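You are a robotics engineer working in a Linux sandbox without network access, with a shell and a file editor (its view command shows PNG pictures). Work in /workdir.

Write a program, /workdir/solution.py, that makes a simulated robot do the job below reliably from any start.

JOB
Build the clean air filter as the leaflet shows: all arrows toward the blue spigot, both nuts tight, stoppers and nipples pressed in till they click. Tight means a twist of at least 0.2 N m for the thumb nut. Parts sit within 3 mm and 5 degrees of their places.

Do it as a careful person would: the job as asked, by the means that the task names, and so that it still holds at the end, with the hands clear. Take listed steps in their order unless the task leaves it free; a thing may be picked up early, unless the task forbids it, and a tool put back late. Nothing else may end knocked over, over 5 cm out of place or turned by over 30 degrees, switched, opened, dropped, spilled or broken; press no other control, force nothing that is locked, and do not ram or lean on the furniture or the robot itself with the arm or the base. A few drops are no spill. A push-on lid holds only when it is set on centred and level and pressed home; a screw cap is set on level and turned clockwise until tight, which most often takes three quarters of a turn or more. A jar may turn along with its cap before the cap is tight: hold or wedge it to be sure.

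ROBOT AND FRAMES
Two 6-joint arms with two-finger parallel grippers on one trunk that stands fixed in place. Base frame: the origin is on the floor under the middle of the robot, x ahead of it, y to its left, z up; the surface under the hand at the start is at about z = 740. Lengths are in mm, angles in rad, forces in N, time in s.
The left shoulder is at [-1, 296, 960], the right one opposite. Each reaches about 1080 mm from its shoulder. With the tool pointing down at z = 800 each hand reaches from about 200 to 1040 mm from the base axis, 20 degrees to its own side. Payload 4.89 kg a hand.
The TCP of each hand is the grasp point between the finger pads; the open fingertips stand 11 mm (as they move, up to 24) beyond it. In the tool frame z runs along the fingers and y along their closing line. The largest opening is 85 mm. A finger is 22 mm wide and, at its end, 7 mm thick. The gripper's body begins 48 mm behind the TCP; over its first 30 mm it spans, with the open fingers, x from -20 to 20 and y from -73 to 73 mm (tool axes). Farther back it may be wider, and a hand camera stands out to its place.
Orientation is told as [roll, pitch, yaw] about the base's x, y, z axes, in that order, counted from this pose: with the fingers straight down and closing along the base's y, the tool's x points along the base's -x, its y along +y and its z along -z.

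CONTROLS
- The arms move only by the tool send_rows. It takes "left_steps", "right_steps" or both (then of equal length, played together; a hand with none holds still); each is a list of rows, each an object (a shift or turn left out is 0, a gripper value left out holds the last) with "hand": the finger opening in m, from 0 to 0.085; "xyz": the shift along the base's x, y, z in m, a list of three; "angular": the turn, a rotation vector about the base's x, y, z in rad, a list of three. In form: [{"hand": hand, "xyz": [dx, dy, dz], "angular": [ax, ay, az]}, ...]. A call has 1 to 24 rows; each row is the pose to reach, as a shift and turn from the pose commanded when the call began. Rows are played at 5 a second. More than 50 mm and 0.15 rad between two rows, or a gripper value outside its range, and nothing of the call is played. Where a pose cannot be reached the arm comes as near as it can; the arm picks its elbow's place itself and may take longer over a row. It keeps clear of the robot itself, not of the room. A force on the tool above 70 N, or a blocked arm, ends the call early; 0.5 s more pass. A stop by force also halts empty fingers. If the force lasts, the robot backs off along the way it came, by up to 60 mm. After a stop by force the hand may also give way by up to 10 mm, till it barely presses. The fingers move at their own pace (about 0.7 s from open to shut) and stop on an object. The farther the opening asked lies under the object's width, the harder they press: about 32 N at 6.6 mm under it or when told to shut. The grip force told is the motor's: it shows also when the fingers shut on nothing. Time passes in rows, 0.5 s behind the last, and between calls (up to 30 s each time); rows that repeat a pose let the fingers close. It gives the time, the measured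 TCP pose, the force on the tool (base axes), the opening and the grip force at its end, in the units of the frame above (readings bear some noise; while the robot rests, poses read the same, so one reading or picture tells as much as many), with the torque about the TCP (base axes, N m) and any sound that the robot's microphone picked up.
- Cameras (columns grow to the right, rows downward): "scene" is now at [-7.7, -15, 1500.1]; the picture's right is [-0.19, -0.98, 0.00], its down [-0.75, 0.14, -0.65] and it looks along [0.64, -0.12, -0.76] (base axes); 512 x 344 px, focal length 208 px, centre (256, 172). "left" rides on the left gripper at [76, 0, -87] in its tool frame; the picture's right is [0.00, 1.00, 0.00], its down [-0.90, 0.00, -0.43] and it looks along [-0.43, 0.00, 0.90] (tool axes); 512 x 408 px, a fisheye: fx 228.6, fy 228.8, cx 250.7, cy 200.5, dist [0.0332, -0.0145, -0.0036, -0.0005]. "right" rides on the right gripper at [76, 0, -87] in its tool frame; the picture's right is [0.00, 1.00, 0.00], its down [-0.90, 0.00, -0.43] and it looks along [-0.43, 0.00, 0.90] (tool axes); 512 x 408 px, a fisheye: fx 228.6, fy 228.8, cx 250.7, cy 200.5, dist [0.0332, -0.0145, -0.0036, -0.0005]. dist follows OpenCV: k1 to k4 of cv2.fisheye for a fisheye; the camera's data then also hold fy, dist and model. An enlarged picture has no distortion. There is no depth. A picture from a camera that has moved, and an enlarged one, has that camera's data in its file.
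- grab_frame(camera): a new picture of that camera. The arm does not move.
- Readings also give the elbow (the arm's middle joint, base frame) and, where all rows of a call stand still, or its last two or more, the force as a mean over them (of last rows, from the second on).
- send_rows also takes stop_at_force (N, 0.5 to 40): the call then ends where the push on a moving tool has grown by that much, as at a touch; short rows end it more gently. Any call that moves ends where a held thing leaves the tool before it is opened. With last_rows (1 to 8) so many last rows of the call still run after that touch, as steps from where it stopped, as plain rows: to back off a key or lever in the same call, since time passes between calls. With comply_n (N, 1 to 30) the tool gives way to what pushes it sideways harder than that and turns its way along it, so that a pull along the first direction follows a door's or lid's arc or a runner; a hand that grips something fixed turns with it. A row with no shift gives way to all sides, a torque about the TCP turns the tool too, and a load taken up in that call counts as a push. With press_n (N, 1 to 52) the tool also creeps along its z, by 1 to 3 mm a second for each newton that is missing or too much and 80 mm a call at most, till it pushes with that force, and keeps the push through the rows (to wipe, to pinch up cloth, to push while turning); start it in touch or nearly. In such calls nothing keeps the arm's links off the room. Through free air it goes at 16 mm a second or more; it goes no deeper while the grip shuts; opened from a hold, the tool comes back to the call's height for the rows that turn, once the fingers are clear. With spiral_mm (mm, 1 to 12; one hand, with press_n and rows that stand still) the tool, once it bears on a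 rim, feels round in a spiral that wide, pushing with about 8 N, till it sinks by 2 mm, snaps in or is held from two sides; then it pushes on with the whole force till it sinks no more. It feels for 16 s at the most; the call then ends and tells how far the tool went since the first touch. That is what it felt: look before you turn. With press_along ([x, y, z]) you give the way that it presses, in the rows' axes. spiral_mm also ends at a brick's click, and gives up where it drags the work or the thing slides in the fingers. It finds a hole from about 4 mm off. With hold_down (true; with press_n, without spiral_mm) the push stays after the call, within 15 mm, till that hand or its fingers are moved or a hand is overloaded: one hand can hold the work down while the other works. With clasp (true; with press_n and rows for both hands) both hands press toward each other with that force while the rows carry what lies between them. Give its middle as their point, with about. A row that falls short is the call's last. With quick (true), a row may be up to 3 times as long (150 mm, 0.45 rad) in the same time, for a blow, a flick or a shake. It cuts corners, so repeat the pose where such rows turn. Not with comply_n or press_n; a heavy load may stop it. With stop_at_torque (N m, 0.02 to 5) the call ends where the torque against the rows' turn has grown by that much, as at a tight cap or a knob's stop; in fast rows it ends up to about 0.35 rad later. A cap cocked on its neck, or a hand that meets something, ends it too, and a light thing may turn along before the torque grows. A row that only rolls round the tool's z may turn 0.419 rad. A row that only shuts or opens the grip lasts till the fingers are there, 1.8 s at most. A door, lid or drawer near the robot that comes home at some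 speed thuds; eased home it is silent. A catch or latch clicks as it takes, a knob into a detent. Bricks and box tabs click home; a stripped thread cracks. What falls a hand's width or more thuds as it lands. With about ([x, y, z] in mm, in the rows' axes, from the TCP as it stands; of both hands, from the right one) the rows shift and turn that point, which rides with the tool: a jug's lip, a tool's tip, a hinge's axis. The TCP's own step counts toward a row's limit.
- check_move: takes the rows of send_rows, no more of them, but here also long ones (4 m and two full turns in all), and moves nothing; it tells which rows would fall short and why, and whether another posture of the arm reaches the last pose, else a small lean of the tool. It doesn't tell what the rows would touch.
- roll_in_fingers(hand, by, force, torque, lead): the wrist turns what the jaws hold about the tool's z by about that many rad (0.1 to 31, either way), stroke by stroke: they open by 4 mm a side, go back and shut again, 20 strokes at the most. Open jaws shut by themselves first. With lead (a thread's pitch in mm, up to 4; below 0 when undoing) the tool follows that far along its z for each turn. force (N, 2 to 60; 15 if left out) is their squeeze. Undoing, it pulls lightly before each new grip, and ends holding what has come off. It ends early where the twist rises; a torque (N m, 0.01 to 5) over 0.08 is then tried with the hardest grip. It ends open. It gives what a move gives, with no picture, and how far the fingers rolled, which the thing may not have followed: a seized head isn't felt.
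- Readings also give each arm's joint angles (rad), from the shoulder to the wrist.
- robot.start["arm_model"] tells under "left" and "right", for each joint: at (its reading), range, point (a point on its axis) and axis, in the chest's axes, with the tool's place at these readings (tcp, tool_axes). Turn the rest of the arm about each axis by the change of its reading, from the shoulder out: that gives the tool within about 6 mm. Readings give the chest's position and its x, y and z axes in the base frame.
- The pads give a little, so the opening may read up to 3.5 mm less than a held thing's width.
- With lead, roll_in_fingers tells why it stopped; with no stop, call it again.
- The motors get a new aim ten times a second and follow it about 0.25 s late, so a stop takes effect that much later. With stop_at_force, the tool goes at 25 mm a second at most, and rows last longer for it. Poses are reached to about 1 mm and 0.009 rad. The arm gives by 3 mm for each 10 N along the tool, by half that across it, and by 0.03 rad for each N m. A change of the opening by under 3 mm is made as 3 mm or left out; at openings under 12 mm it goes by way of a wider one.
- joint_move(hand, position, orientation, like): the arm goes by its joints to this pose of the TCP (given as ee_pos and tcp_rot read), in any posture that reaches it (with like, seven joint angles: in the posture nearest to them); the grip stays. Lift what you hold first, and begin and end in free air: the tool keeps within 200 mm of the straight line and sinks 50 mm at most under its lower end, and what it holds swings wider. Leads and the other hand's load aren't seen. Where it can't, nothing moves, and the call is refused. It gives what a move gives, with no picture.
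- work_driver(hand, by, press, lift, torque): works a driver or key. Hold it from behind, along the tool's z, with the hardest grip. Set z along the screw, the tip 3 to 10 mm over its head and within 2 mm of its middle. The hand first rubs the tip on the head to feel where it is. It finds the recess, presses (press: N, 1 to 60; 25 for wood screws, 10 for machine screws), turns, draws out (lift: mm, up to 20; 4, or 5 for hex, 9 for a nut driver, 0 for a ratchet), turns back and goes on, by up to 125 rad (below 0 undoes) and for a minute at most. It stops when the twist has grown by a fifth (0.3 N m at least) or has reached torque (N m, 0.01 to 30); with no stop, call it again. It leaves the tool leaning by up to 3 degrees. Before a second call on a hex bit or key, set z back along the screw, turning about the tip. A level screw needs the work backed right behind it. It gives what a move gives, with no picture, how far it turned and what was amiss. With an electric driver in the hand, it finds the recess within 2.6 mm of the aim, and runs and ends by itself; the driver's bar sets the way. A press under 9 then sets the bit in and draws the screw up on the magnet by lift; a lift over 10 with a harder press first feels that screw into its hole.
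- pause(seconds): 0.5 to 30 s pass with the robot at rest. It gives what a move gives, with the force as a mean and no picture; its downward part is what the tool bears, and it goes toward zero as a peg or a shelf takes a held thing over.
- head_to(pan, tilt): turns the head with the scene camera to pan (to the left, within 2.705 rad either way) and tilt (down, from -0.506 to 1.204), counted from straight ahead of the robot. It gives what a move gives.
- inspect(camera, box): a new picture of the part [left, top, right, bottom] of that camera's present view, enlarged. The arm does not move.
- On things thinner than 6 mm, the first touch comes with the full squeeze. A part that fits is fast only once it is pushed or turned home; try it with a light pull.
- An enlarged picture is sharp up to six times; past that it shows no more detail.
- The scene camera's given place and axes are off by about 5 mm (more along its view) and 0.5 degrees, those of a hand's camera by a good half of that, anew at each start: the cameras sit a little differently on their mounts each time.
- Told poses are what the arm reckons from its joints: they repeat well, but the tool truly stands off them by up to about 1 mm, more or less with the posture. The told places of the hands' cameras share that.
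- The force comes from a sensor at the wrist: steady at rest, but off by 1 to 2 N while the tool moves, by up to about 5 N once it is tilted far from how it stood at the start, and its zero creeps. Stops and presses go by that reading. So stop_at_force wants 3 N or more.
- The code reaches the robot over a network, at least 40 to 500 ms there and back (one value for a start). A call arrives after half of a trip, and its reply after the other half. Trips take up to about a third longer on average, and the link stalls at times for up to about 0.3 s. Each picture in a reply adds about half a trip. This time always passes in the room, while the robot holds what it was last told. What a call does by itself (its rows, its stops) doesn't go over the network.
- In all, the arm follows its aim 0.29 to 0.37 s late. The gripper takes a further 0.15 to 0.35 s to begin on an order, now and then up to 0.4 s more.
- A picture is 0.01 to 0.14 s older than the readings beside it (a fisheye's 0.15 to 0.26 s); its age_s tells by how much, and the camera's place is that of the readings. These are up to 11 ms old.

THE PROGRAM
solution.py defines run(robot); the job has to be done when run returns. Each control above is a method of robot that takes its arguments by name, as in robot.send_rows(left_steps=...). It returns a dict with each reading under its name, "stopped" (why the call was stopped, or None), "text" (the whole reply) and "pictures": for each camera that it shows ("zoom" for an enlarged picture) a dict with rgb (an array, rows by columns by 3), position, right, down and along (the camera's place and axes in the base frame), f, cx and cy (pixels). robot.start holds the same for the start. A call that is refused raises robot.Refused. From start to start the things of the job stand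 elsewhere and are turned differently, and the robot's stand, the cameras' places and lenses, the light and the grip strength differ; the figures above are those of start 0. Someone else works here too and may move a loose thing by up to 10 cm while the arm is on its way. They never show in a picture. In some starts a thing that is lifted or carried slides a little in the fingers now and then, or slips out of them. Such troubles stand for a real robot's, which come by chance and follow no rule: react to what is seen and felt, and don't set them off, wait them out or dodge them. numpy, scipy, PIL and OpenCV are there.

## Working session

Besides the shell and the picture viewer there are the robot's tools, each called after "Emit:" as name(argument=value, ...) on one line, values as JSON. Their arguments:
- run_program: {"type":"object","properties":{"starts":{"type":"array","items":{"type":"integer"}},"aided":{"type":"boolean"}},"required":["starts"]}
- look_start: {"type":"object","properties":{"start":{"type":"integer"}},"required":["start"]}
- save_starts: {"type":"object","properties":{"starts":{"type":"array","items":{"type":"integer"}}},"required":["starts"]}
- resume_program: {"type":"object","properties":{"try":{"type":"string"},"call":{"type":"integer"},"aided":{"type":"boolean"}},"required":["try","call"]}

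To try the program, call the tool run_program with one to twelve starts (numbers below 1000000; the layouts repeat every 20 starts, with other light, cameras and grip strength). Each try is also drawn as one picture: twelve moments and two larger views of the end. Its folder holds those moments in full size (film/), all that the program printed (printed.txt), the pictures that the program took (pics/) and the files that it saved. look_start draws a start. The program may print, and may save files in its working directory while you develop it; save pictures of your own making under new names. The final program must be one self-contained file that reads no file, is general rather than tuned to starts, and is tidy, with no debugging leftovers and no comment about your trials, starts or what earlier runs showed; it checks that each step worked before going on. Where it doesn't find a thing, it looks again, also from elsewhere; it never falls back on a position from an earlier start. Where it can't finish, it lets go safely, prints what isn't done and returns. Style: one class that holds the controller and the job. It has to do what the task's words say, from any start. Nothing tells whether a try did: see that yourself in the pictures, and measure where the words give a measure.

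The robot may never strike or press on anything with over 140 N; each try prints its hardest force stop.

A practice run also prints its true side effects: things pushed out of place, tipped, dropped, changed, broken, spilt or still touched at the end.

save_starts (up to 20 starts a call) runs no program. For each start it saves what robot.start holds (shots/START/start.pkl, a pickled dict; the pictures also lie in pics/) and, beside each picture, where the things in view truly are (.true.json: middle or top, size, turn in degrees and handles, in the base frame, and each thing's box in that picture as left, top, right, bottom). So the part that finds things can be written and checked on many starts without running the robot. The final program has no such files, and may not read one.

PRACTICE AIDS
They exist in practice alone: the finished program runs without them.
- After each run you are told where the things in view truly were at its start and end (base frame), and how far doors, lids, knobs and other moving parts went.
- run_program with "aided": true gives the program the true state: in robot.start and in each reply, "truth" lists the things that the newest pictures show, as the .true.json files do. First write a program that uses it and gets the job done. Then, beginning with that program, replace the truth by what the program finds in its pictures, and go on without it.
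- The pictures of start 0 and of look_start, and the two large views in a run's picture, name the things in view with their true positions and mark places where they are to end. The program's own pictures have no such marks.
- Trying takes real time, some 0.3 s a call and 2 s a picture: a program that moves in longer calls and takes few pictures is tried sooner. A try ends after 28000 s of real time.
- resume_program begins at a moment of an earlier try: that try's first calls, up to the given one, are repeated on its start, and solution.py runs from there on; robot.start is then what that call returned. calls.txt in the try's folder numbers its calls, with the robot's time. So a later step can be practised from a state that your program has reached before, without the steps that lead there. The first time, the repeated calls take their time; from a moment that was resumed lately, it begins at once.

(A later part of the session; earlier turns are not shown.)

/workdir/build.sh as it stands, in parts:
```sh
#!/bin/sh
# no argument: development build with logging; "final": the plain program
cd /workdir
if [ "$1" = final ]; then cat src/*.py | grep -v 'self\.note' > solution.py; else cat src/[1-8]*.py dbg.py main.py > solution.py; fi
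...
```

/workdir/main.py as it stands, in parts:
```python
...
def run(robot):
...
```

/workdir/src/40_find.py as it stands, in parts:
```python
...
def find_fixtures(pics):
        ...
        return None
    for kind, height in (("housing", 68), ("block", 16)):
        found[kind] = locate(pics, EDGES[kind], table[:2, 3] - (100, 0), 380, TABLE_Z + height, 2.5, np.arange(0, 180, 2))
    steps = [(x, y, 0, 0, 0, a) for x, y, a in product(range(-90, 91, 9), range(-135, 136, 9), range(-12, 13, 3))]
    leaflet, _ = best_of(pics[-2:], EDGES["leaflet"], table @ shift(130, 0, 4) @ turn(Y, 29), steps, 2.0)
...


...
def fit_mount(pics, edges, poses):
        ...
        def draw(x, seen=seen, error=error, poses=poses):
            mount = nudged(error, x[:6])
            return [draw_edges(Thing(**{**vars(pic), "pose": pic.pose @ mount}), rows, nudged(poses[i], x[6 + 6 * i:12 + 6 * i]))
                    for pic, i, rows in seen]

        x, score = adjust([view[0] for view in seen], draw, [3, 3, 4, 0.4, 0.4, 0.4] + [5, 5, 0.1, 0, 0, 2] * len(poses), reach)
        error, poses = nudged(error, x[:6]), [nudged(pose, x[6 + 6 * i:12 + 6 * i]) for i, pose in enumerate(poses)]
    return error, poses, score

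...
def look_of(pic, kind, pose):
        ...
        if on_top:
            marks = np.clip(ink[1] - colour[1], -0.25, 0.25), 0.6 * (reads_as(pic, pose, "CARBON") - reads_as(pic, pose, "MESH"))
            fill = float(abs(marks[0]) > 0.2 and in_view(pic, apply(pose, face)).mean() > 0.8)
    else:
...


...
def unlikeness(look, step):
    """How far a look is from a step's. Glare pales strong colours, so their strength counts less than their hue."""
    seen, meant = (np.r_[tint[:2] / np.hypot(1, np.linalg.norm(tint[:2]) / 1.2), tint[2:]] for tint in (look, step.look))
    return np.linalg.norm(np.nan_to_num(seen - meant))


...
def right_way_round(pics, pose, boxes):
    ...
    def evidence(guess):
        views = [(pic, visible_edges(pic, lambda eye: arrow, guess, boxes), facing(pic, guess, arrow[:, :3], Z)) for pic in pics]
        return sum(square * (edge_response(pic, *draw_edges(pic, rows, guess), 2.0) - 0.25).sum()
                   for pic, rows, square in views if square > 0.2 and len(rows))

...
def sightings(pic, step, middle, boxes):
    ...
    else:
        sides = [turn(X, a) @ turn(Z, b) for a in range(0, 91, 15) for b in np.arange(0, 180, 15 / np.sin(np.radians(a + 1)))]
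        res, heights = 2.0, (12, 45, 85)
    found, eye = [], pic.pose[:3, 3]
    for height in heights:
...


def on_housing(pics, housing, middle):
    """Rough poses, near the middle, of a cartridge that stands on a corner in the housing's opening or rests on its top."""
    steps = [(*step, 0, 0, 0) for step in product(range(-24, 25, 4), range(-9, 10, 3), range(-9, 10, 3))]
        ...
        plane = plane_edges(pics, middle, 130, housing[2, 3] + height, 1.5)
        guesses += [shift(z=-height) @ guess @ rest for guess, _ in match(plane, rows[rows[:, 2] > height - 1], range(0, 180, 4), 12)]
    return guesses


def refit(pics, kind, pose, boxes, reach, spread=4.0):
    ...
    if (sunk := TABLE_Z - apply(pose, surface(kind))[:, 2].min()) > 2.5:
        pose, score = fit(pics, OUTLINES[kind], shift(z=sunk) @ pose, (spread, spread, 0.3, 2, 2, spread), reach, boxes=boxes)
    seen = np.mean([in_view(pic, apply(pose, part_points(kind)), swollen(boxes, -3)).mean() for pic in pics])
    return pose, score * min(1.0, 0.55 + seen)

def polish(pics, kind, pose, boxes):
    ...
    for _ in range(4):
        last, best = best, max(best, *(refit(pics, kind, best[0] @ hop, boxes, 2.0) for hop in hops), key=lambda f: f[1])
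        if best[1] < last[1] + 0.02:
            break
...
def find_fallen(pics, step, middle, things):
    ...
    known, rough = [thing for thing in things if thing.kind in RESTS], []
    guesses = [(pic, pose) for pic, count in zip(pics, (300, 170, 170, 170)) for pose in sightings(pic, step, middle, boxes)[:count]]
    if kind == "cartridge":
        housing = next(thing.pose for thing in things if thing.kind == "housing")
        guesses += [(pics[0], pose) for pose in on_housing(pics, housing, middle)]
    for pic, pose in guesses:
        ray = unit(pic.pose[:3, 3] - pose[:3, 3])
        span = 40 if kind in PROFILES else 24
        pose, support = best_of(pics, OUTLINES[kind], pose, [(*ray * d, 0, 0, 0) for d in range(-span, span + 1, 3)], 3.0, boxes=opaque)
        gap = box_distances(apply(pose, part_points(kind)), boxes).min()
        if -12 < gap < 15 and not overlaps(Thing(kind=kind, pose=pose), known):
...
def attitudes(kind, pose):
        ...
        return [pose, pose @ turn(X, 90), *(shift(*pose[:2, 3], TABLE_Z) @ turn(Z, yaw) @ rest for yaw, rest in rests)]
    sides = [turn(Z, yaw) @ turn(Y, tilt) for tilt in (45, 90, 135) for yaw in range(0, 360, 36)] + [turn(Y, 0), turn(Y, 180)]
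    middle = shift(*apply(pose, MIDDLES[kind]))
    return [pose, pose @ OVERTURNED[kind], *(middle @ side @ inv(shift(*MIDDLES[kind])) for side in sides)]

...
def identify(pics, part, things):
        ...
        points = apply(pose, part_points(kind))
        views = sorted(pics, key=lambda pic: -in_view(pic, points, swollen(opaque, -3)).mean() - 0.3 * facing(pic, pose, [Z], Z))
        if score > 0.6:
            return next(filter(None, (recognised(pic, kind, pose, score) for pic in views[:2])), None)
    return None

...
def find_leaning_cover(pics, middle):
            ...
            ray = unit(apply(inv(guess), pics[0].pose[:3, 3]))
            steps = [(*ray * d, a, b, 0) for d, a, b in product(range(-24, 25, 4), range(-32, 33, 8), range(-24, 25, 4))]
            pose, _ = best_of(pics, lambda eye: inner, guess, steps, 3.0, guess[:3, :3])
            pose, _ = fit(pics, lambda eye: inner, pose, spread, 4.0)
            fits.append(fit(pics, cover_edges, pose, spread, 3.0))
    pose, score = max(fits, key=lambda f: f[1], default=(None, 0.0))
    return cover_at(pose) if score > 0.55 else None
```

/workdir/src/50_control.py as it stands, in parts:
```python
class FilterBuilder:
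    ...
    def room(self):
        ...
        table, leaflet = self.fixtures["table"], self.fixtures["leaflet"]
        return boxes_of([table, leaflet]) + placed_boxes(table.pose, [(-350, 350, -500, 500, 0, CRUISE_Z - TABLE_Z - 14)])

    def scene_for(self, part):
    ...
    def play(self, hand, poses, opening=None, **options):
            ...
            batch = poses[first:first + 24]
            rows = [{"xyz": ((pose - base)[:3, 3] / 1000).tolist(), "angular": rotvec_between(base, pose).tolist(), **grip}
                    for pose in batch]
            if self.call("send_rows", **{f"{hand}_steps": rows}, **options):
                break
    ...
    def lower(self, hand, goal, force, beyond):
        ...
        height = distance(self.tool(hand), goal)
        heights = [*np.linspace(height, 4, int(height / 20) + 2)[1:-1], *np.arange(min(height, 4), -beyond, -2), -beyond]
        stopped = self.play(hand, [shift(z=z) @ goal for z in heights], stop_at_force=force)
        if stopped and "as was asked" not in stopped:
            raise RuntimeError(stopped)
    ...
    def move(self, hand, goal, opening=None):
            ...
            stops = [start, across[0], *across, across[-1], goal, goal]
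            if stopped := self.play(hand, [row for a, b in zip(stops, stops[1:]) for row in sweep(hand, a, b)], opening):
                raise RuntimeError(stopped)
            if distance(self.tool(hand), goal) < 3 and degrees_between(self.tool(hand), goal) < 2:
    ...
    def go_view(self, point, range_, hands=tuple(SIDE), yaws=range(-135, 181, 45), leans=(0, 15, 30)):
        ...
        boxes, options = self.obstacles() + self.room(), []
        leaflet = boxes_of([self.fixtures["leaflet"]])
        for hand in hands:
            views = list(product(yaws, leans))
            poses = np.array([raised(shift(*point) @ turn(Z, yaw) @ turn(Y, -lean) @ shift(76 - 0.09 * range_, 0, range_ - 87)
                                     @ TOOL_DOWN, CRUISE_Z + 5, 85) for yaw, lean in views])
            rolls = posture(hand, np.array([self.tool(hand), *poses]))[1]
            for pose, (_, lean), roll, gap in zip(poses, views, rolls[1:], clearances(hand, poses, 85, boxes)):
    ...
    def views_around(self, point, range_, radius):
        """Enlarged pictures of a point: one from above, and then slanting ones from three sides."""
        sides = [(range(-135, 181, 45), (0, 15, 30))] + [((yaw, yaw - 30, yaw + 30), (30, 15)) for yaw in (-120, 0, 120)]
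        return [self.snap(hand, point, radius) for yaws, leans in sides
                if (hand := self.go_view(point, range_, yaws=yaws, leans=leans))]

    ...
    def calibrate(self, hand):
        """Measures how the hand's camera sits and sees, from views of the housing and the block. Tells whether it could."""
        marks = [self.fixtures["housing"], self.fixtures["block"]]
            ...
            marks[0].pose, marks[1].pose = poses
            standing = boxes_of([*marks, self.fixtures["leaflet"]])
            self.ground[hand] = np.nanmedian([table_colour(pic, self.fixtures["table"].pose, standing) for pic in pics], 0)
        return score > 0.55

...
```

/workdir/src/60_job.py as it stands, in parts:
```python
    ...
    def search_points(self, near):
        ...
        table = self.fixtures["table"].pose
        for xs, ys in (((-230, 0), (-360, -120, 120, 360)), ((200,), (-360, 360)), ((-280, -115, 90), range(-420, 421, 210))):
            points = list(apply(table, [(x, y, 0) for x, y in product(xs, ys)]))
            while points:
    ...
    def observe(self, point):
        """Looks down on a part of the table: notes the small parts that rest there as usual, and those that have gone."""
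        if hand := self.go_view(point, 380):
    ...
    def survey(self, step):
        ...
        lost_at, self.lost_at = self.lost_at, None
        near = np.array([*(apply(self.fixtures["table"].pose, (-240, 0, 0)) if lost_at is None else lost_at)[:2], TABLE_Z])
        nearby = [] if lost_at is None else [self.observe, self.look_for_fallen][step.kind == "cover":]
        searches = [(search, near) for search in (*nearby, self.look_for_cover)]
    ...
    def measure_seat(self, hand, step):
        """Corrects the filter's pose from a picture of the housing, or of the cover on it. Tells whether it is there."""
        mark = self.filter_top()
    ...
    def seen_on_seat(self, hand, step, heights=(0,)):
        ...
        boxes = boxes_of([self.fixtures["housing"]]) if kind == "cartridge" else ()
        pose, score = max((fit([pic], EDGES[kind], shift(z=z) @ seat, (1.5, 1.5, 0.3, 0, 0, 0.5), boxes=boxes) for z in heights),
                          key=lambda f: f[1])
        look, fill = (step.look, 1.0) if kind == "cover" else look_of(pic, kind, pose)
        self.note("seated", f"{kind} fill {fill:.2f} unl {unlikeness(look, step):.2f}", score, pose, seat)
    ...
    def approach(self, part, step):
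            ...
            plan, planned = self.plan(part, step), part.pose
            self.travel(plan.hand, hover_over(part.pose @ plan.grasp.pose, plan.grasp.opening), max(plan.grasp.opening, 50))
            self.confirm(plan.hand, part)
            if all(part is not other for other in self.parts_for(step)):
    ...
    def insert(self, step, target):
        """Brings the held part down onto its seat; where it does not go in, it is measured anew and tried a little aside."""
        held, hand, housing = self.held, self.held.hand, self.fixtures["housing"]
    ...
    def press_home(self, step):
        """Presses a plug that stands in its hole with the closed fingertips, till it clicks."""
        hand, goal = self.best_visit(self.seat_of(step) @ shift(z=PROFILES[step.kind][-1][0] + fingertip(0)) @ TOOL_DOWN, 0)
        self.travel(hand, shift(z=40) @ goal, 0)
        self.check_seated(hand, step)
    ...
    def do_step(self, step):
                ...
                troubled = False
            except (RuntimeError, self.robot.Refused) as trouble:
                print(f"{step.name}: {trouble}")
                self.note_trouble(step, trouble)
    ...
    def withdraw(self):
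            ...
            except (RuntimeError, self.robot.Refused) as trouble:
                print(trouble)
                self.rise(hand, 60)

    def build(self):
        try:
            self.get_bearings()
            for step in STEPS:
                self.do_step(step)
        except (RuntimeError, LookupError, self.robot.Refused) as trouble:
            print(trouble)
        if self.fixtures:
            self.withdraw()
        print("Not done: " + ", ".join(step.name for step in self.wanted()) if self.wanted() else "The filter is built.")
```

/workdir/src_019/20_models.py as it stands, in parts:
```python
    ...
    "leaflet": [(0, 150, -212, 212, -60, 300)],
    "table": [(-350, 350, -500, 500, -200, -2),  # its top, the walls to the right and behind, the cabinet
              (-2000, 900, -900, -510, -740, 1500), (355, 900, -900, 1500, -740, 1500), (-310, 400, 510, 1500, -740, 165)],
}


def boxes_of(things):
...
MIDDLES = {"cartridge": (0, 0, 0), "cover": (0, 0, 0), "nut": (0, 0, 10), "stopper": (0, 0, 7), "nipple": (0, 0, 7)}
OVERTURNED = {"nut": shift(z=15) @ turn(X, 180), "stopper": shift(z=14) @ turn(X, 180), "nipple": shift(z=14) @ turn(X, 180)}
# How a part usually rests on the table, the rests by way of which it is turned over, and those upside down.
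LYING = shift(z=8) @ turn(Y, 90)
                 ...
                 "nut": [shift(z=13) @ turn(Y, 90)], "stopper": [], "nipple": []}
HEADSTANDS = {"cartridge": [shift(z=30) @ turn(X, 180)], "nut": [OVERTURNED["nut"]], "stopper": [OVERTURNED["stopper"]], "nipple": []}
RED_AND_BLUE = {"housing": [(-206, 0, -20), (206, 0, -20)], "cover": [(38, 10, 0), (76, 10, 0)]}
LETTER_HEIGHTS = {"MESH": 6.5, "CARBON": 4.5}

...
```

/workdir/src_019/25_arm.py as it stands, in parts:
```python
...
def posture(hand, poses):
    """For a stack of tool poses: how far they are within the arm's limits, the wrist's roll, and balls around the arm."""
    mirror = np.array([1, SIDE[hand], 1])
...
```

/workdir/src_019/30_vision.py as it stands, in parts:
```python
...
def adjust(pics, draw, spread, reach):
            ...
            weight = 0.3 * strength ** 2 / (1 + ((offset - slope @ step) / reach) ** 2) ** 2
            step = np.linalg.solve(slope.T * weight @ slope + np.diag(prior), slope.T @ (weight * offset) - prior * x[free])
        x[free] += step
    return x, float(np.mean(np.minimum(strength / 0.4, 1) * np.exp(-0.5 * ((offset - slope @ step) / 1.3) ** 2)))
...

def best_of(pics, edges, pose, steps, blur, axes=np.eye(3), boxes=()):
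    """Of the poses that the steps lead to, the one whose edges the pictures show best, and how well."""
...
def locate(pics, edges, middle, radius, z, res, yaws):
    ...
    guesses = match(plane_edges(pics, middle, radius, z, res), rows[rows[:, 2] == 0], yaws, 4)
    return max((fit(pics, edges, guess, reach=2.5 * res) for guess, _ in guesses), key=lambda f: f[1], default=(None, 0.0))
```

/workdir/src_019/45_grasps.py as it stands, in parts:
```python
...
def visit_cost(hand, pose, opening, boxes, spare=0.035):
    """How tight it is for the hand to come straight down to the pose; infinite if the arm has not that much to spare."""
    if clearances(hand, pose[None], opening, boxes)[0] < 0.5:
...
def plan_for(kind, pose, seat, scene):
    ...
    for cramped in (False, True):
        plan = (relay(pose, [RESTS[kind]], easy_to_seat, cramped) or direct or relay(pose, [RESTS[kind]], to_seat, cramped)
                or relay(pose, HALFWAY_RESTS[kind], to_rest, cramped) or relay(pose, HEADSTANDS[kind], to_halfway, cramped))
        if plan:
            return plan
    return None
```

```bash
cd /workdir && cp -r src src_021pre && grep -l Traceback runs/0{14,16,17,18,19,20}_*/log.txt; python - <<'E'
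def sub(f,a,b):
    f='src/'+f; s=open(f).read(); assert s.count(a)==1,(f,a,s.count(a)); open(f,'w').write(s.replace(a,b))
f='20_models.py'
sub(f,'''    "table": [(-350, 350, -500, 500, -200, -2),  # its top, the walls to the right and behind, the cabinet
              (-2000, 900, -900, -510, -740, 1500), (355, 900, -900, 1500, -740, 1500), (-310, 400, 510, 1500, -740, 165)],
''','''    "table": [(-350, 350, -500, 500, -200, -2),
              (-2000, 900, -900, -510, -740, 1500),  # the wall to the right
              (355, 900, -900, 1500, -740, 1500),  # the wall behind
              (-310, 400, 510, 1500, -740, 165)],  # the cabinet to the left
''')
sub(f,'''OVERTURNED = {"nut": shift(z=15) @ turn(X, 180), "stopper": shift(z=14) @ turn(X, 180), "nipple": shift(z=14) @ turn(X, 180)}
''','''OVERTURNED = {kind: shift(z=height) @ turn(X, 180) for kind, height in (("nut", 15), ("stopper", 14), ("nipple", 14))}
''')
sub(f,'''HEADSTANDS = {"cartridge": [shift(z=30) @ turn(X, 180)], "nut": [OVERTURNED["nut"]], "stopper": [OVERTURNED["stopper"]], "nipple": []}
''','''HEADSTANDS = {"cartridge": [shift(z=30) @ turn(X, 180)], "nut": [OVERTURNED["nut"]],
              "stopper": [OVERTURNED["stopper"]], "nipple": []}
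''')
f='25_arm.py'
sub(f,'''"""For a stack of tool poses: how far they are within the arm's limits, the wrist's roll, and balls around the arm."""''',
 '''"""For a stack of tool poses: their leeway to the arm's limits, the wrist's roll, and balls around the arm."""''')
f='30_vision.py'
sub(f,'''            step = np.linalg.solve(slope.T * weight @ slope + np.diag(prior), slope.T @ (weight * offset) - prior * x[free])
''','''            pull = slope.T @ (weight * offset) - prior * x[free]
            step = np.linalg.solve(slope.T * weight @ slope + np.diag(prior), pull)
''')
sub(f,'''    return max((fit(pics, edges, guess, reach=2.5 * res) for guess, _ in guesses), key=lambda f: f[1], default=(None, 0.0))
''','''    return best_fit(fit(pics, edges, guess, reach=2.5 * res) for guess, _ in guesses)
''')
sub(f,'''def best_of(pics''','''def best_fit(fits):
    """Of pairs of a pose and a score, the one with the highest score."""
    return max(fits, key=lambda pair: pair[1], default=(None, 0.0))


def best_of(pics''')
f='40_find.py'
sub(f,'''    for kind, height in (("housing", 68), ("block", 16)):
        found[kind] = locate(pics, EDGES[kind], table[:2, 3] - (100, 0), 380, TABLE_Z + height, 2.5, np.arange(0, 180, 2))
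''','''    front = table[:2, 3] - (100, 0)
    for kind, height in (("housing", 68), ("block", 16)):
        found[kind] = locate(pics, EDGES[kind], front, 380, TABLE_Z + height, 2.5, np.arange(0, 180, 2))
''')
sub(f,'''            mount = nudged(error, x[:6])
            return [draw_edges(Thing(**{**vars(pic), "pose": pic.pose @ mount}), rows, nudged(poses[i], x[6 + 6 * i:12 + 6 * i]))
                    for pic, i, rows in seen]

        x, score = adjust([view[0] for view in seen], draw, [3, 3, 4, 0.4, 0.4, 0.4] + [5, 5, 0.1, 0, 0, 2] * len(poses), reach)
        error, poses = nudged(error, x[:6]), [nudged(pose, x[6 + 6 * i:12 + 6 * i]) for i, pose in enumerate(poses)]
''','''            mount, *marks = map(nudged, [error, *poses], x.reshape(-1, 6))
            return [draw_edges(Thing(**{**vars(pic), "pose": pic.pose @ mount}), rows, marks[i])
                    for pic, i, rows in seen]

        spread = [3, 3, 4, 0.4, 0.4, 0.4] + [5, 5, 0.1, 0, 0, 2] * len(poses)
        x, score = adjust([view[0] for view in seen], draw, spread, reach)
        error, *poses = map(nudged, [error, *poses], x.reshape(-1, 6))
''')
sub(f,'''            marks = np.clip(ink[1] - colour[1], -0.25, 0.25), 0.6 * (reads_as(pic, pose, "CARBON") - reads_as(pic, pose, "MESH"))
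''','''            label = reads_as(pic, pose, "CARBON") - reads_as(pic, pose, "MESH")
            marks = np.clip(ink[1] - colour[1], -0.25, 0.25), 0.6 * label
''')
sub(f,'''    seen, meant = (np.r_[tint[:2] / np.hypot(1, np.linalg.norm(tint[:2]) / 1.2), tint[2:]] for tint in (look, step.look))
''','''    seen, meant = (np.r_[one[:2] / np.hypot(1, np.linalg.norm(one[:2]) / 1.2), one[2:]] for one in (look, step.look))
''')
sub(f,'''        views = [(pic, visible_edges(pic, lambda eye: arrow, guess, boxes), facing(pic, guess, arrow[:, :3], Z)) for pic in pics]
''','''        views = [(pic, visible_edges(pic, lambda eye: arrow, guess, boxes), facing(pic, guess, arrow[:, :3], Z))
                 for pic in pics]
''')
sub(f,'''        sides = [turn(X, a) @ turn(Z, b) for a in range(0, 91, 15) for b in np.arange(0, 180, 15 / np.sin(np.radians(a + 1)))]
''','''        sides = [turn(X, a) @ turn(Z, b) for a in range(0, 91, 15)
                 for b in np.arange(0, 180, 15 / np.sin(np.radians(a + 1)))]
''')
sub(f,'''"""Rough poses, near the middle, of a cartridge that stands on a corner in the housing's opening or rests on its top."""''',
'''"""Rough poses, near the middle, of a cartridge that is wedged in the housing's opening or rests on its top."""''')
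sub(f,'''        guesses += [shift(z=-height) @ guess @ rest for guess, _ in match(plane, rows[rows[:, 2] > height - 1], range(0, 180, 4), 12)]
''','''        tops = match(plane, rows[rows[:, 2] > height - 1], range(0, 180, 4), 12)
        guesses += [shift(z=-height) @ top @ rest for top, _ in tops]
''')
sub(f,'''        pose, score = fit(pics, OUTLINES[kind], shift(z=sunk) @ pose, (spread, spread, 0.3, 2, 2, spread), reach, boxes=boxes)
''','''        resting = (spread, spread, 0.3, 2, 2, spread)
        pose, score = fit(pics, OUTLINES[kind], shift(z=sunk) @ pose, resting, reach, boxes=boxes)
''')
sub(f,'''        last, best = best, max(best, *(refit(pics, kind, best[0] @ hop, boxes, 2.0) for hop in hops), key=lambda f: f[1])
''','''        last, best = best, best_fit([best] + [refit(pics, kind, best[0] @ hop, boxes, 2.0) for hop in hops])
''')
sub(f,'''    guesses = [(pic, pose) for pic, count in zip(pics, (300, 170, 170, 170)) for pose in sightings(pic, step, middle, boxes)[:count]]
''','''    guesses = [(pic, pose) for pic, count in zip(pics, (300, 170, 170, 170))
               for pose in sightings(pic, step, middle, boxes)[:count]]
''')
sub(f,'''        ray = unit(pic.pose[:3, 3] - pose[:3, 3])
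        span = 40 if kind in PROFILES else 24
        pose, support = best_of(pics, OUTLINES[kind], pose, [(*ray * d, 0, 0, 0) for d in range(-span, span + 1, 3)], 3.0, boxes=opaque)
''','''        ray, span = unit(pic.pose[:3, 3] - pose[:3, 3]), 40 if kind in PROFILES else 24
        depths = [(*ray * depth, 0, 0, 0) for depth in range(-span, span + 1, 3)]
        pose, support = best_of(pics, OUTLINES[kind], pose, depths, 3.0, boxes=opaque)
''')
sub(f,'''    sides = [turn(Z, yaw) @ turn(Y, tilt) for tilt in (45, 90, 135) for yaw in range(0, 360, 36)] + [turn(Y, 0), turn(Y, 180)]
''','''    sides = [turn(Z, yaw) @ turn(Y, tilt) for tilt in (45, 90, 135) for yaw in range(0, 360, 36)]
    sides += [turn(Y, 0), turn(Y, 180)]
''')
sub(f,'''        views = sorted(pics, key=lambda pic: -in_view(pic, points, swollen(opaque, -3)).mean() - 0.3 * facing(pic, pose, [Z], Z))
        if score > 0.6:
            return next(filter(None, (recognised(pic, kind, pose, score) for pic in views[:2])), None)
''','''        merits = [in_view(pic, points, swollen(opaque, -3)).mean() + 0.3 * facing(pic, pose, [Z], Z) for pic in pics]
        if score > 0.6:
            views = [pics[i] for i in np.argsort(np.negative(merits))[:2]]
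            return next(filter(None, (recognised(pic, kind, pose, score) for pic in views)), None)
''')
sub(f,'''            steps = [(*ray * d, a, b, 0) for d, a, b in product(range(-24, 25, 4), range(-32, 33, 8), range(-24, 25, 4))]
''','''            leans = product(range(-24, 25, 4), range(-32, 33, 8), range(-24, 25, 4))
            steps = [(*ray * depth, a, b, 0) for depth, a, b in leans]
''')
sub(f,'''    pose, score = max(fits, key=lambda f: f[1], default=(None, 0.0))
    return cover_at''','''    pose, score = best_fit(fits)
    return cover_at''')
f='45_grasps.py'
sub(f,'''"""How tight it is for the hand to come straight down to the pose; infinite if the arm has not that much to spare."""''',
'''"""How tight it is for the hand to come straight down to the pose; infinite if the arm's leeway is under spare."""''')
sub(f,'''        plan = (relay(pose, [RESTS[kind]], easy_to_seat, cramped) or direct or relay(pose, [RESTS[kind]], to_seat, cramped)
                or relay(pose, HALFWAY_RESTS[kind], to_rest, cramped) or relay(pose, HEADSTANDS[kind], to_halfway, cramped))
''','''        plan = (relay(pose, [RESTS[kind]], easy_to_seat, cramped)
                or direct
                or relay(pose, [RESTS[kind]], to_seat, cramped)
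                or relay(pose, HALFWAY_RESTS[kind], to_rest, cramped)
                or relay(pose, HEADSTANDS[kind], to_halfway, cramped))
''')
f='50_control.py'
sub(f,'''        return boxes_of([table, leaflet]) + placed_boxes(table.pose, [(-350, 350, -500, 500, 0, CRUISE_Z - TABLE_Z - 14)])
''','''        layer = placed_boxes(table.pose, [(-350, 350, -500, 500, 0, CRUISE_Z - TABLE_Z - 14)])
        return boxes_of([table, leaflet]) + layer
''')
sub(f,'''            rows = [{"xyz": ((pose - base)[:3, 3] / 1000).tolist(), "angular": rotvec_between(base, pose).tolist(), **grip}
                    for pose in batch]
''','''            rows = [dict(grip, xyz=((pose - base)[:3, 3] / 1000).tolist(), angular=rotvec_between(base, pose).tolist())
                    for pose in batch]
''')
sub(f,'''        heights = [*np.linspace(height, 4, int(height / 20) + 2)[1:-1], *np.arange(min(height, 4), -beyond, -2), -beyond]
        stopped = self.play(hand, [shift(z=z) @ goal for z in heights], stop_at_force=force)
''','''        brisk, gentle = np.linspace(height, 4, int(height / 20) + 2)[1:-1], np.arange(min(height, 4), -beyond, -2)
        stopped = self.play(hand, [shift(z=z) @ goal for z in (*brisk, *gentle, -beyond)], stop_at_force=force)
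''')
sub(f,'''            if stopped := self.play(hand, [row for a, b in zip(stops, stops[1:]) for row in sweep(hand, a, b)], opening):
''','''            rows = [row for a, b in zip(stops, stops[1:]) for row in sweep(hand, a, b)]
            if stopped := self.play(hand, rows, opening):
''')
sub(f,'''        leaflet = boxes_of([self.fixtures["leaflet"]])
        for hand in hands:
            views = list(product(yaws, leans))
            poses = np.array([raised(shift(*point) @ turn(Z, yaw) @ turn(Y, -lean) @ shift(76 - 0.09 * range_, 0, range_ - 87)
                                     @ TOOL_DOWN, CRUISE_Z + 5, 85) for yaw, lean in views])
''','''        leaflet = boxes_of([self.fixtures["leaflet"]])
        views, above = list(product(yaws, leans)), shift(76 - 0.09 * range_, 0, range_ - 87) @ TOOL_DOWN
        poses = np.array([raised(shift(*point) @ turn(Z, yaw) @ turn(Y, -lean) @ above, CRUISE_Z + 5, 85)
                          for yaw, lean in views])
        for hand in hands:
''')
sub(f,'''        sides = [(range(-135, 181, 45), (0, 15, 30))] + [((yaw, yaw - 30, yaw + 30), (30, 15)) for yaw in (-120, 0, 120)]
''','''        sides = [(range(-135, 181, 45), (0, 15, 30))]
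        sides += [((yaw, yaw - 30, yaw + 30), (30, 15)) for yaw in (-120, 0, 120)]
''')
sub(f,'''"""Measures how the hand's camera sits and sees, from views of the housing and the block. Tells whether it could."""''',
'''"""Measures on the housing and the block how the hand's camera sits and sees. Tells whether it could."""''')
sub(f,'''            standing = boxes_of([*marks, self.fixtures["leaflet"]])
            self.ground[hand] = np.nanmedian([table_colour(pic, self.fixtures["table"].pose, standing) for pic in pics], 0)
''','''            table, standing = self.fixtures["table"].pose, boxes_of([*marks, self.fixtures["leaflet"]])
            self.ground[hand] = np.nanmedian([table_colour(pic, table, standing) for pic in pics], 0)
''')
f='60_job.py'
sub(f,'''        for xs, ys in (((-230, 0), (-360, -120, 120, 360)), ((200,), (-360, 360)), ((-280, -115, 90), range(-420, 421, 210))):
''','''        grids = ((-230, 0), (-360, -120, 120, 360)), ((200,), (-360, 360)), ((-280, -115, 90), range(-420, 421, 210))
        for xs, ys in grids:
''')
sub(f,'''"""Looks down on a part of the table: notes the small parts that rest there as usual, and those that have gone."""''',
'''"""Looks down on the table at a point: notes the small parts that rest there, and those that have gone."""''')
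sub(f,'''        near = np.array([*(apply(self.fixtures["table"].pose, (-240, 0, 0)) if lost_at is None else lost_at)[:2], TABLE_Z])
''','''        front = apply(self.fixtures["table"].pose, (-240, 0, 0))
        near = np.array([*(front if lost_at is None else lost_at)[:2], TABLE_Z])
''')
sub(f,'''"""Corrects the filter's pose from a picture of the housing, or of the cover on it. Tells whether it is there."""''',
'''"""Corrects the filter's pose from a picture of the housing or of its cover. Tells whether it is there."""''')
sub(f,'''        pose, score = max((fit([pic], EDGES[kind], shift(z=z) @ seat, (1.5, 1.5, 0.3, 0, 0, 0.5), boxes=boxes) for z in heights),
                          key=lambda f: f[1])
''','''        spread = (1.5, 1.5, 0.3, 0, 0, 0.5)
        pose, score = best_fit(fit([pic], EDGES[kind], shift(z=z) @ seat, spread, boxes=boxes) for z in heights)
''')
sub(f,'''            self.travel(plan.hand, hover_over(part.pose @ plan.grasp.pose, plan.grasp.opening), max(plan.grasp.opening, 50))
''','''            hover = hover_over(part.pose @ plan.grasp.pose, plan.grasp.opening)
            self.travel(plan.hand, hover, max(plan.grasp.opening, 50))
''')
sub(f,'''"""Brings the held part down onto its seat; where it does not go in, it is measured anew and tried a little aside."""''',
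'''"""Lowers the held part onto its seat; if it does not go in, it is measured anew and tried a little aside."""''')
sub(f,'''        hand, goal = self.best_visit(self.seat_of(step) @ shift(z=PROFILES[step.kind][-1][0] + fingertip(0)) @ TOOL_DOWN, 0)
''','''        top = PROFILES[step.kind][-1][0]
        hand, goal = self.best_visit(self.seat_of(step) @ shift(z=top + fingertip(0)) @ TOOL_DOWN, 0)
''')
sub(f,'''                print(trouble)
                self.rise(hand, 60)

    def build(self):
        try:
''','''                print(trouble)
                with suppress(self.robot.Refused):
                    self.rise(hand, 60)

    def build(self):
        """Does the leaflet's steps in their order, and tells what is left undone."""
        try:
''')
sub(f,'''        except (RuntimeError, LookupError, self.robot.Refused) as trouble:
            print(trouble)
        if self.fixtures:
            self.withdraw()
        print("Not done: " + ", ".join(step.name for step in self.wanted()) if self.wanted() else "The filter is built.")
''','''        except (RuntimeError, LookupError, ValueError, self.robot.Refused) as trouble:
            print(trouble)
        if self.fixtures:
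            self.withdraw()
        undone = ", ".join(step.name for step in self.wanted())
        print(f"Not done: {undone}." if undone else "The filter is built.")
''')
sub(f,'''            except (RuntimeError, self.robot.Refused) as trouble:
                print(f"{step.name}: {trouble}")''','''            except (RuntimeError, ValueError, self.robot.Refused) as trouble:
                print(f"{step.name}: {trouble}")''')
E
awk 'length>120 {print FILENAME":"FNR": "$0}' src/*.py; cp main_std.py main.py; ./build.sh; grep -n "self.note" src/*.py | wc -l; tail -c 300 src/45_grasps.py | cat -A | tail -5; tail -c 100 src/30_vision.py | cat -A;  tail -c 100 src/25_arm.py | cat -A; head -c 100 src/30_vision.py | cat -A
```

```text
1969 solution.py
15
                or relay(pose, HALFWAY_RESTS[kind], to_rest, cramped)$
                or relay(pose, HEADSTANDS[kind], to_halfway, cramped))$
        if plan:$
            return plan$
    return None$
], yaws, 4)$
    return best_fit(fit(pics, edges, guess, reach=2.5 * res) for guess, _ in guesses)$
$
$
t - 1, 0)).min(1)$
    return np.array([shift(z=-depth) @ pose for depth, pose in zip(sink, poses)])$
# ---------------------------------------------------------------- pictures$
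$
def project(pic, points
```

```bash
cd /workdir && python - <<'E'
import glob
fs=sorted(glob.glob('src/*.py'))
for f in fs:
    s=open(f).read().strip('\n')
    end={'src/50_control.py':'\n\n','src/90_run.py':'\n'}.get(f,'\n\n\n')
    open(f,'w').write(s+end)
E
head -c 200 src/20_models.py; echo ...; head -c 200 src/50_control.py; echo; cat src/90_run.py; ./build.sh final; grep -n -B3 -A2 '^# -----' solution.py | head -120; grep -n "note" solution.py
```

```text
# ---------------------------------------------------------------- edge models: rows of (point, tangent)

def polyline(corners, z, step, closed=True):
    corners = np.array([(*c, z)[:3] for c in corn...
class FilterBuilder:
    """Drives the robot and builds the filter. A step that goes wrong raises RuntimeError."""

    def __init__(self, robot):
        self.robot = robot
        self.state = robot
def run(robot):
    FilterBuilder(robot).build()
1893 solution.py
21-TOOL_DOWN = np.diag([-1.0, 1.0, -1.0, 1.0])
22-
23-
24:# ---------------------------------------------------------------- poses
25-
26-def shift(x=0.0, y=0.0, z=0.0):
--
82-    return nudged(pose, np.r_[0, 0, 0, np.degrees(swing(a, b))])
83-
84-
85:# ---------------------------------------------------------------- boxes: (x0, x1, y0, y1, z0, z1) in a frame
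86-
87-def placed_boxes(pose, boxes):
--
122-    return grid[((grid == spans[:, 0]) | (grid == spans[:, 1])).any(1)]
123-
124-
125:# ---------------------------------------------------------------- edge models: rows of (point, tangent)
126-
127-def polyline(corners, z, step, closed=True):
--
314-         for name, kind, seat, look in STEPS]
315-
316-
317:# ---------------------------------------------------------------- the arms and the hands
318-
319-SIDE = {"left": 1, "right": -1}
--
462-    return np.array([shift(z=-depth) @ pose for depth, pose in zip(sink, poses)])
463-
464-
465:# ---------------------------------------------------------------- pictures
466-
467-def project(pic, points):
--
666-    return best_fit(fit(pics, edges, guess, reach=2.5 * res) for guess, _ in guesses)
667-
668-
669:# ---------------------------------------------------------------- finding things
670-
671-def find_fixtures(pics):
--
871-    return max((pose, *(pose @ turn(axis, 180) for axis in (X, Y, Z))), key=evidence)
872-
873-
874:# ---------------------------------------------------------------- finding a part that has fallen
875-
876-OUTLINES = {**EDGES, "cartridge": frame_edges}
--
1037-    return cover_at(pose) if score > 0.55 else None
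1038-
1039-
1040:# ---------------------------------------------------------------- grasps
1041-
1042-TILTS = (0, 15, -15, 30, -30, 40, -40, 50, -50)
1515:        """Looks down on the table at a point: notes the small parts that rest there, and those that have gone."""
1671:        """Whether the fingers still have their part; if not, notes where it was lost."""
```

```bash
cd /workdir && cp solution.py final_021.py && cp -r src src_021 && ./build.sh >/dev/null && cp solution.py v/sol_dev.py && head -20 dev.py && ./build.sh final
```

```text
import glob,pickle,json,time
import numpy as np, cv2
from PIL import Image
_src=''.join(open(f).read() for f in sorted(glob.glob('/workdir/src/[1-8]*.py'))); open('/workdir/v/all.py','w').write(_src); exec(compile(_src,'/workdir/v/all.py','exec'))
np.set_printoptions(precision=2,suppress=True,linewidth=160)
def mk(p): return picture_of(p)
def LP(f): return mk(pickle.load(open(f,'rb')))
def LJ(f):
    p={k:(np.array(v) if isinstance(v,list) else v) for k,v in json.load(open(f+'.json')).items()}; p['rgb']=np.array(Image.open(f+'.png').convert('RGB')); return mk(p)
def toolpose(r,h):
    T=shift(*r[h+'_ee_pos']); T[:3,:3]=Rotation.from_euler('xyz',r[h+'_tcp_rot']).as_matrix(); return T@TOOL_DOWN
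def startpics(s):
    st=pickle.load(open(f'/workdir/shots/{s}/start.pkl','rb'))
    return [picture_of(st['pictures'][h],tool=toolpose(st,h)) for h in ('left','right')],st
def truth(s):
    T={}
    for cn in ['scene','left','right']:
        for t in json.load(open(f'/workdir/shots/{s%20}/pics/000_{cn}.true.json'))['things']: T[(t['name'],tuple(t['centre']))]=t
    return list(T.values())
def overlay(pic,items,k=2,gamma=.7):
1893 solution.py
```

```bash
cd /workdir && (nohup sh -c 'python t39.py 0 nut,stopper,nipple 020 > v/c0.txt 2>&1' >/dev/null 2>&1 &) ; echo started
```

```text
started
```

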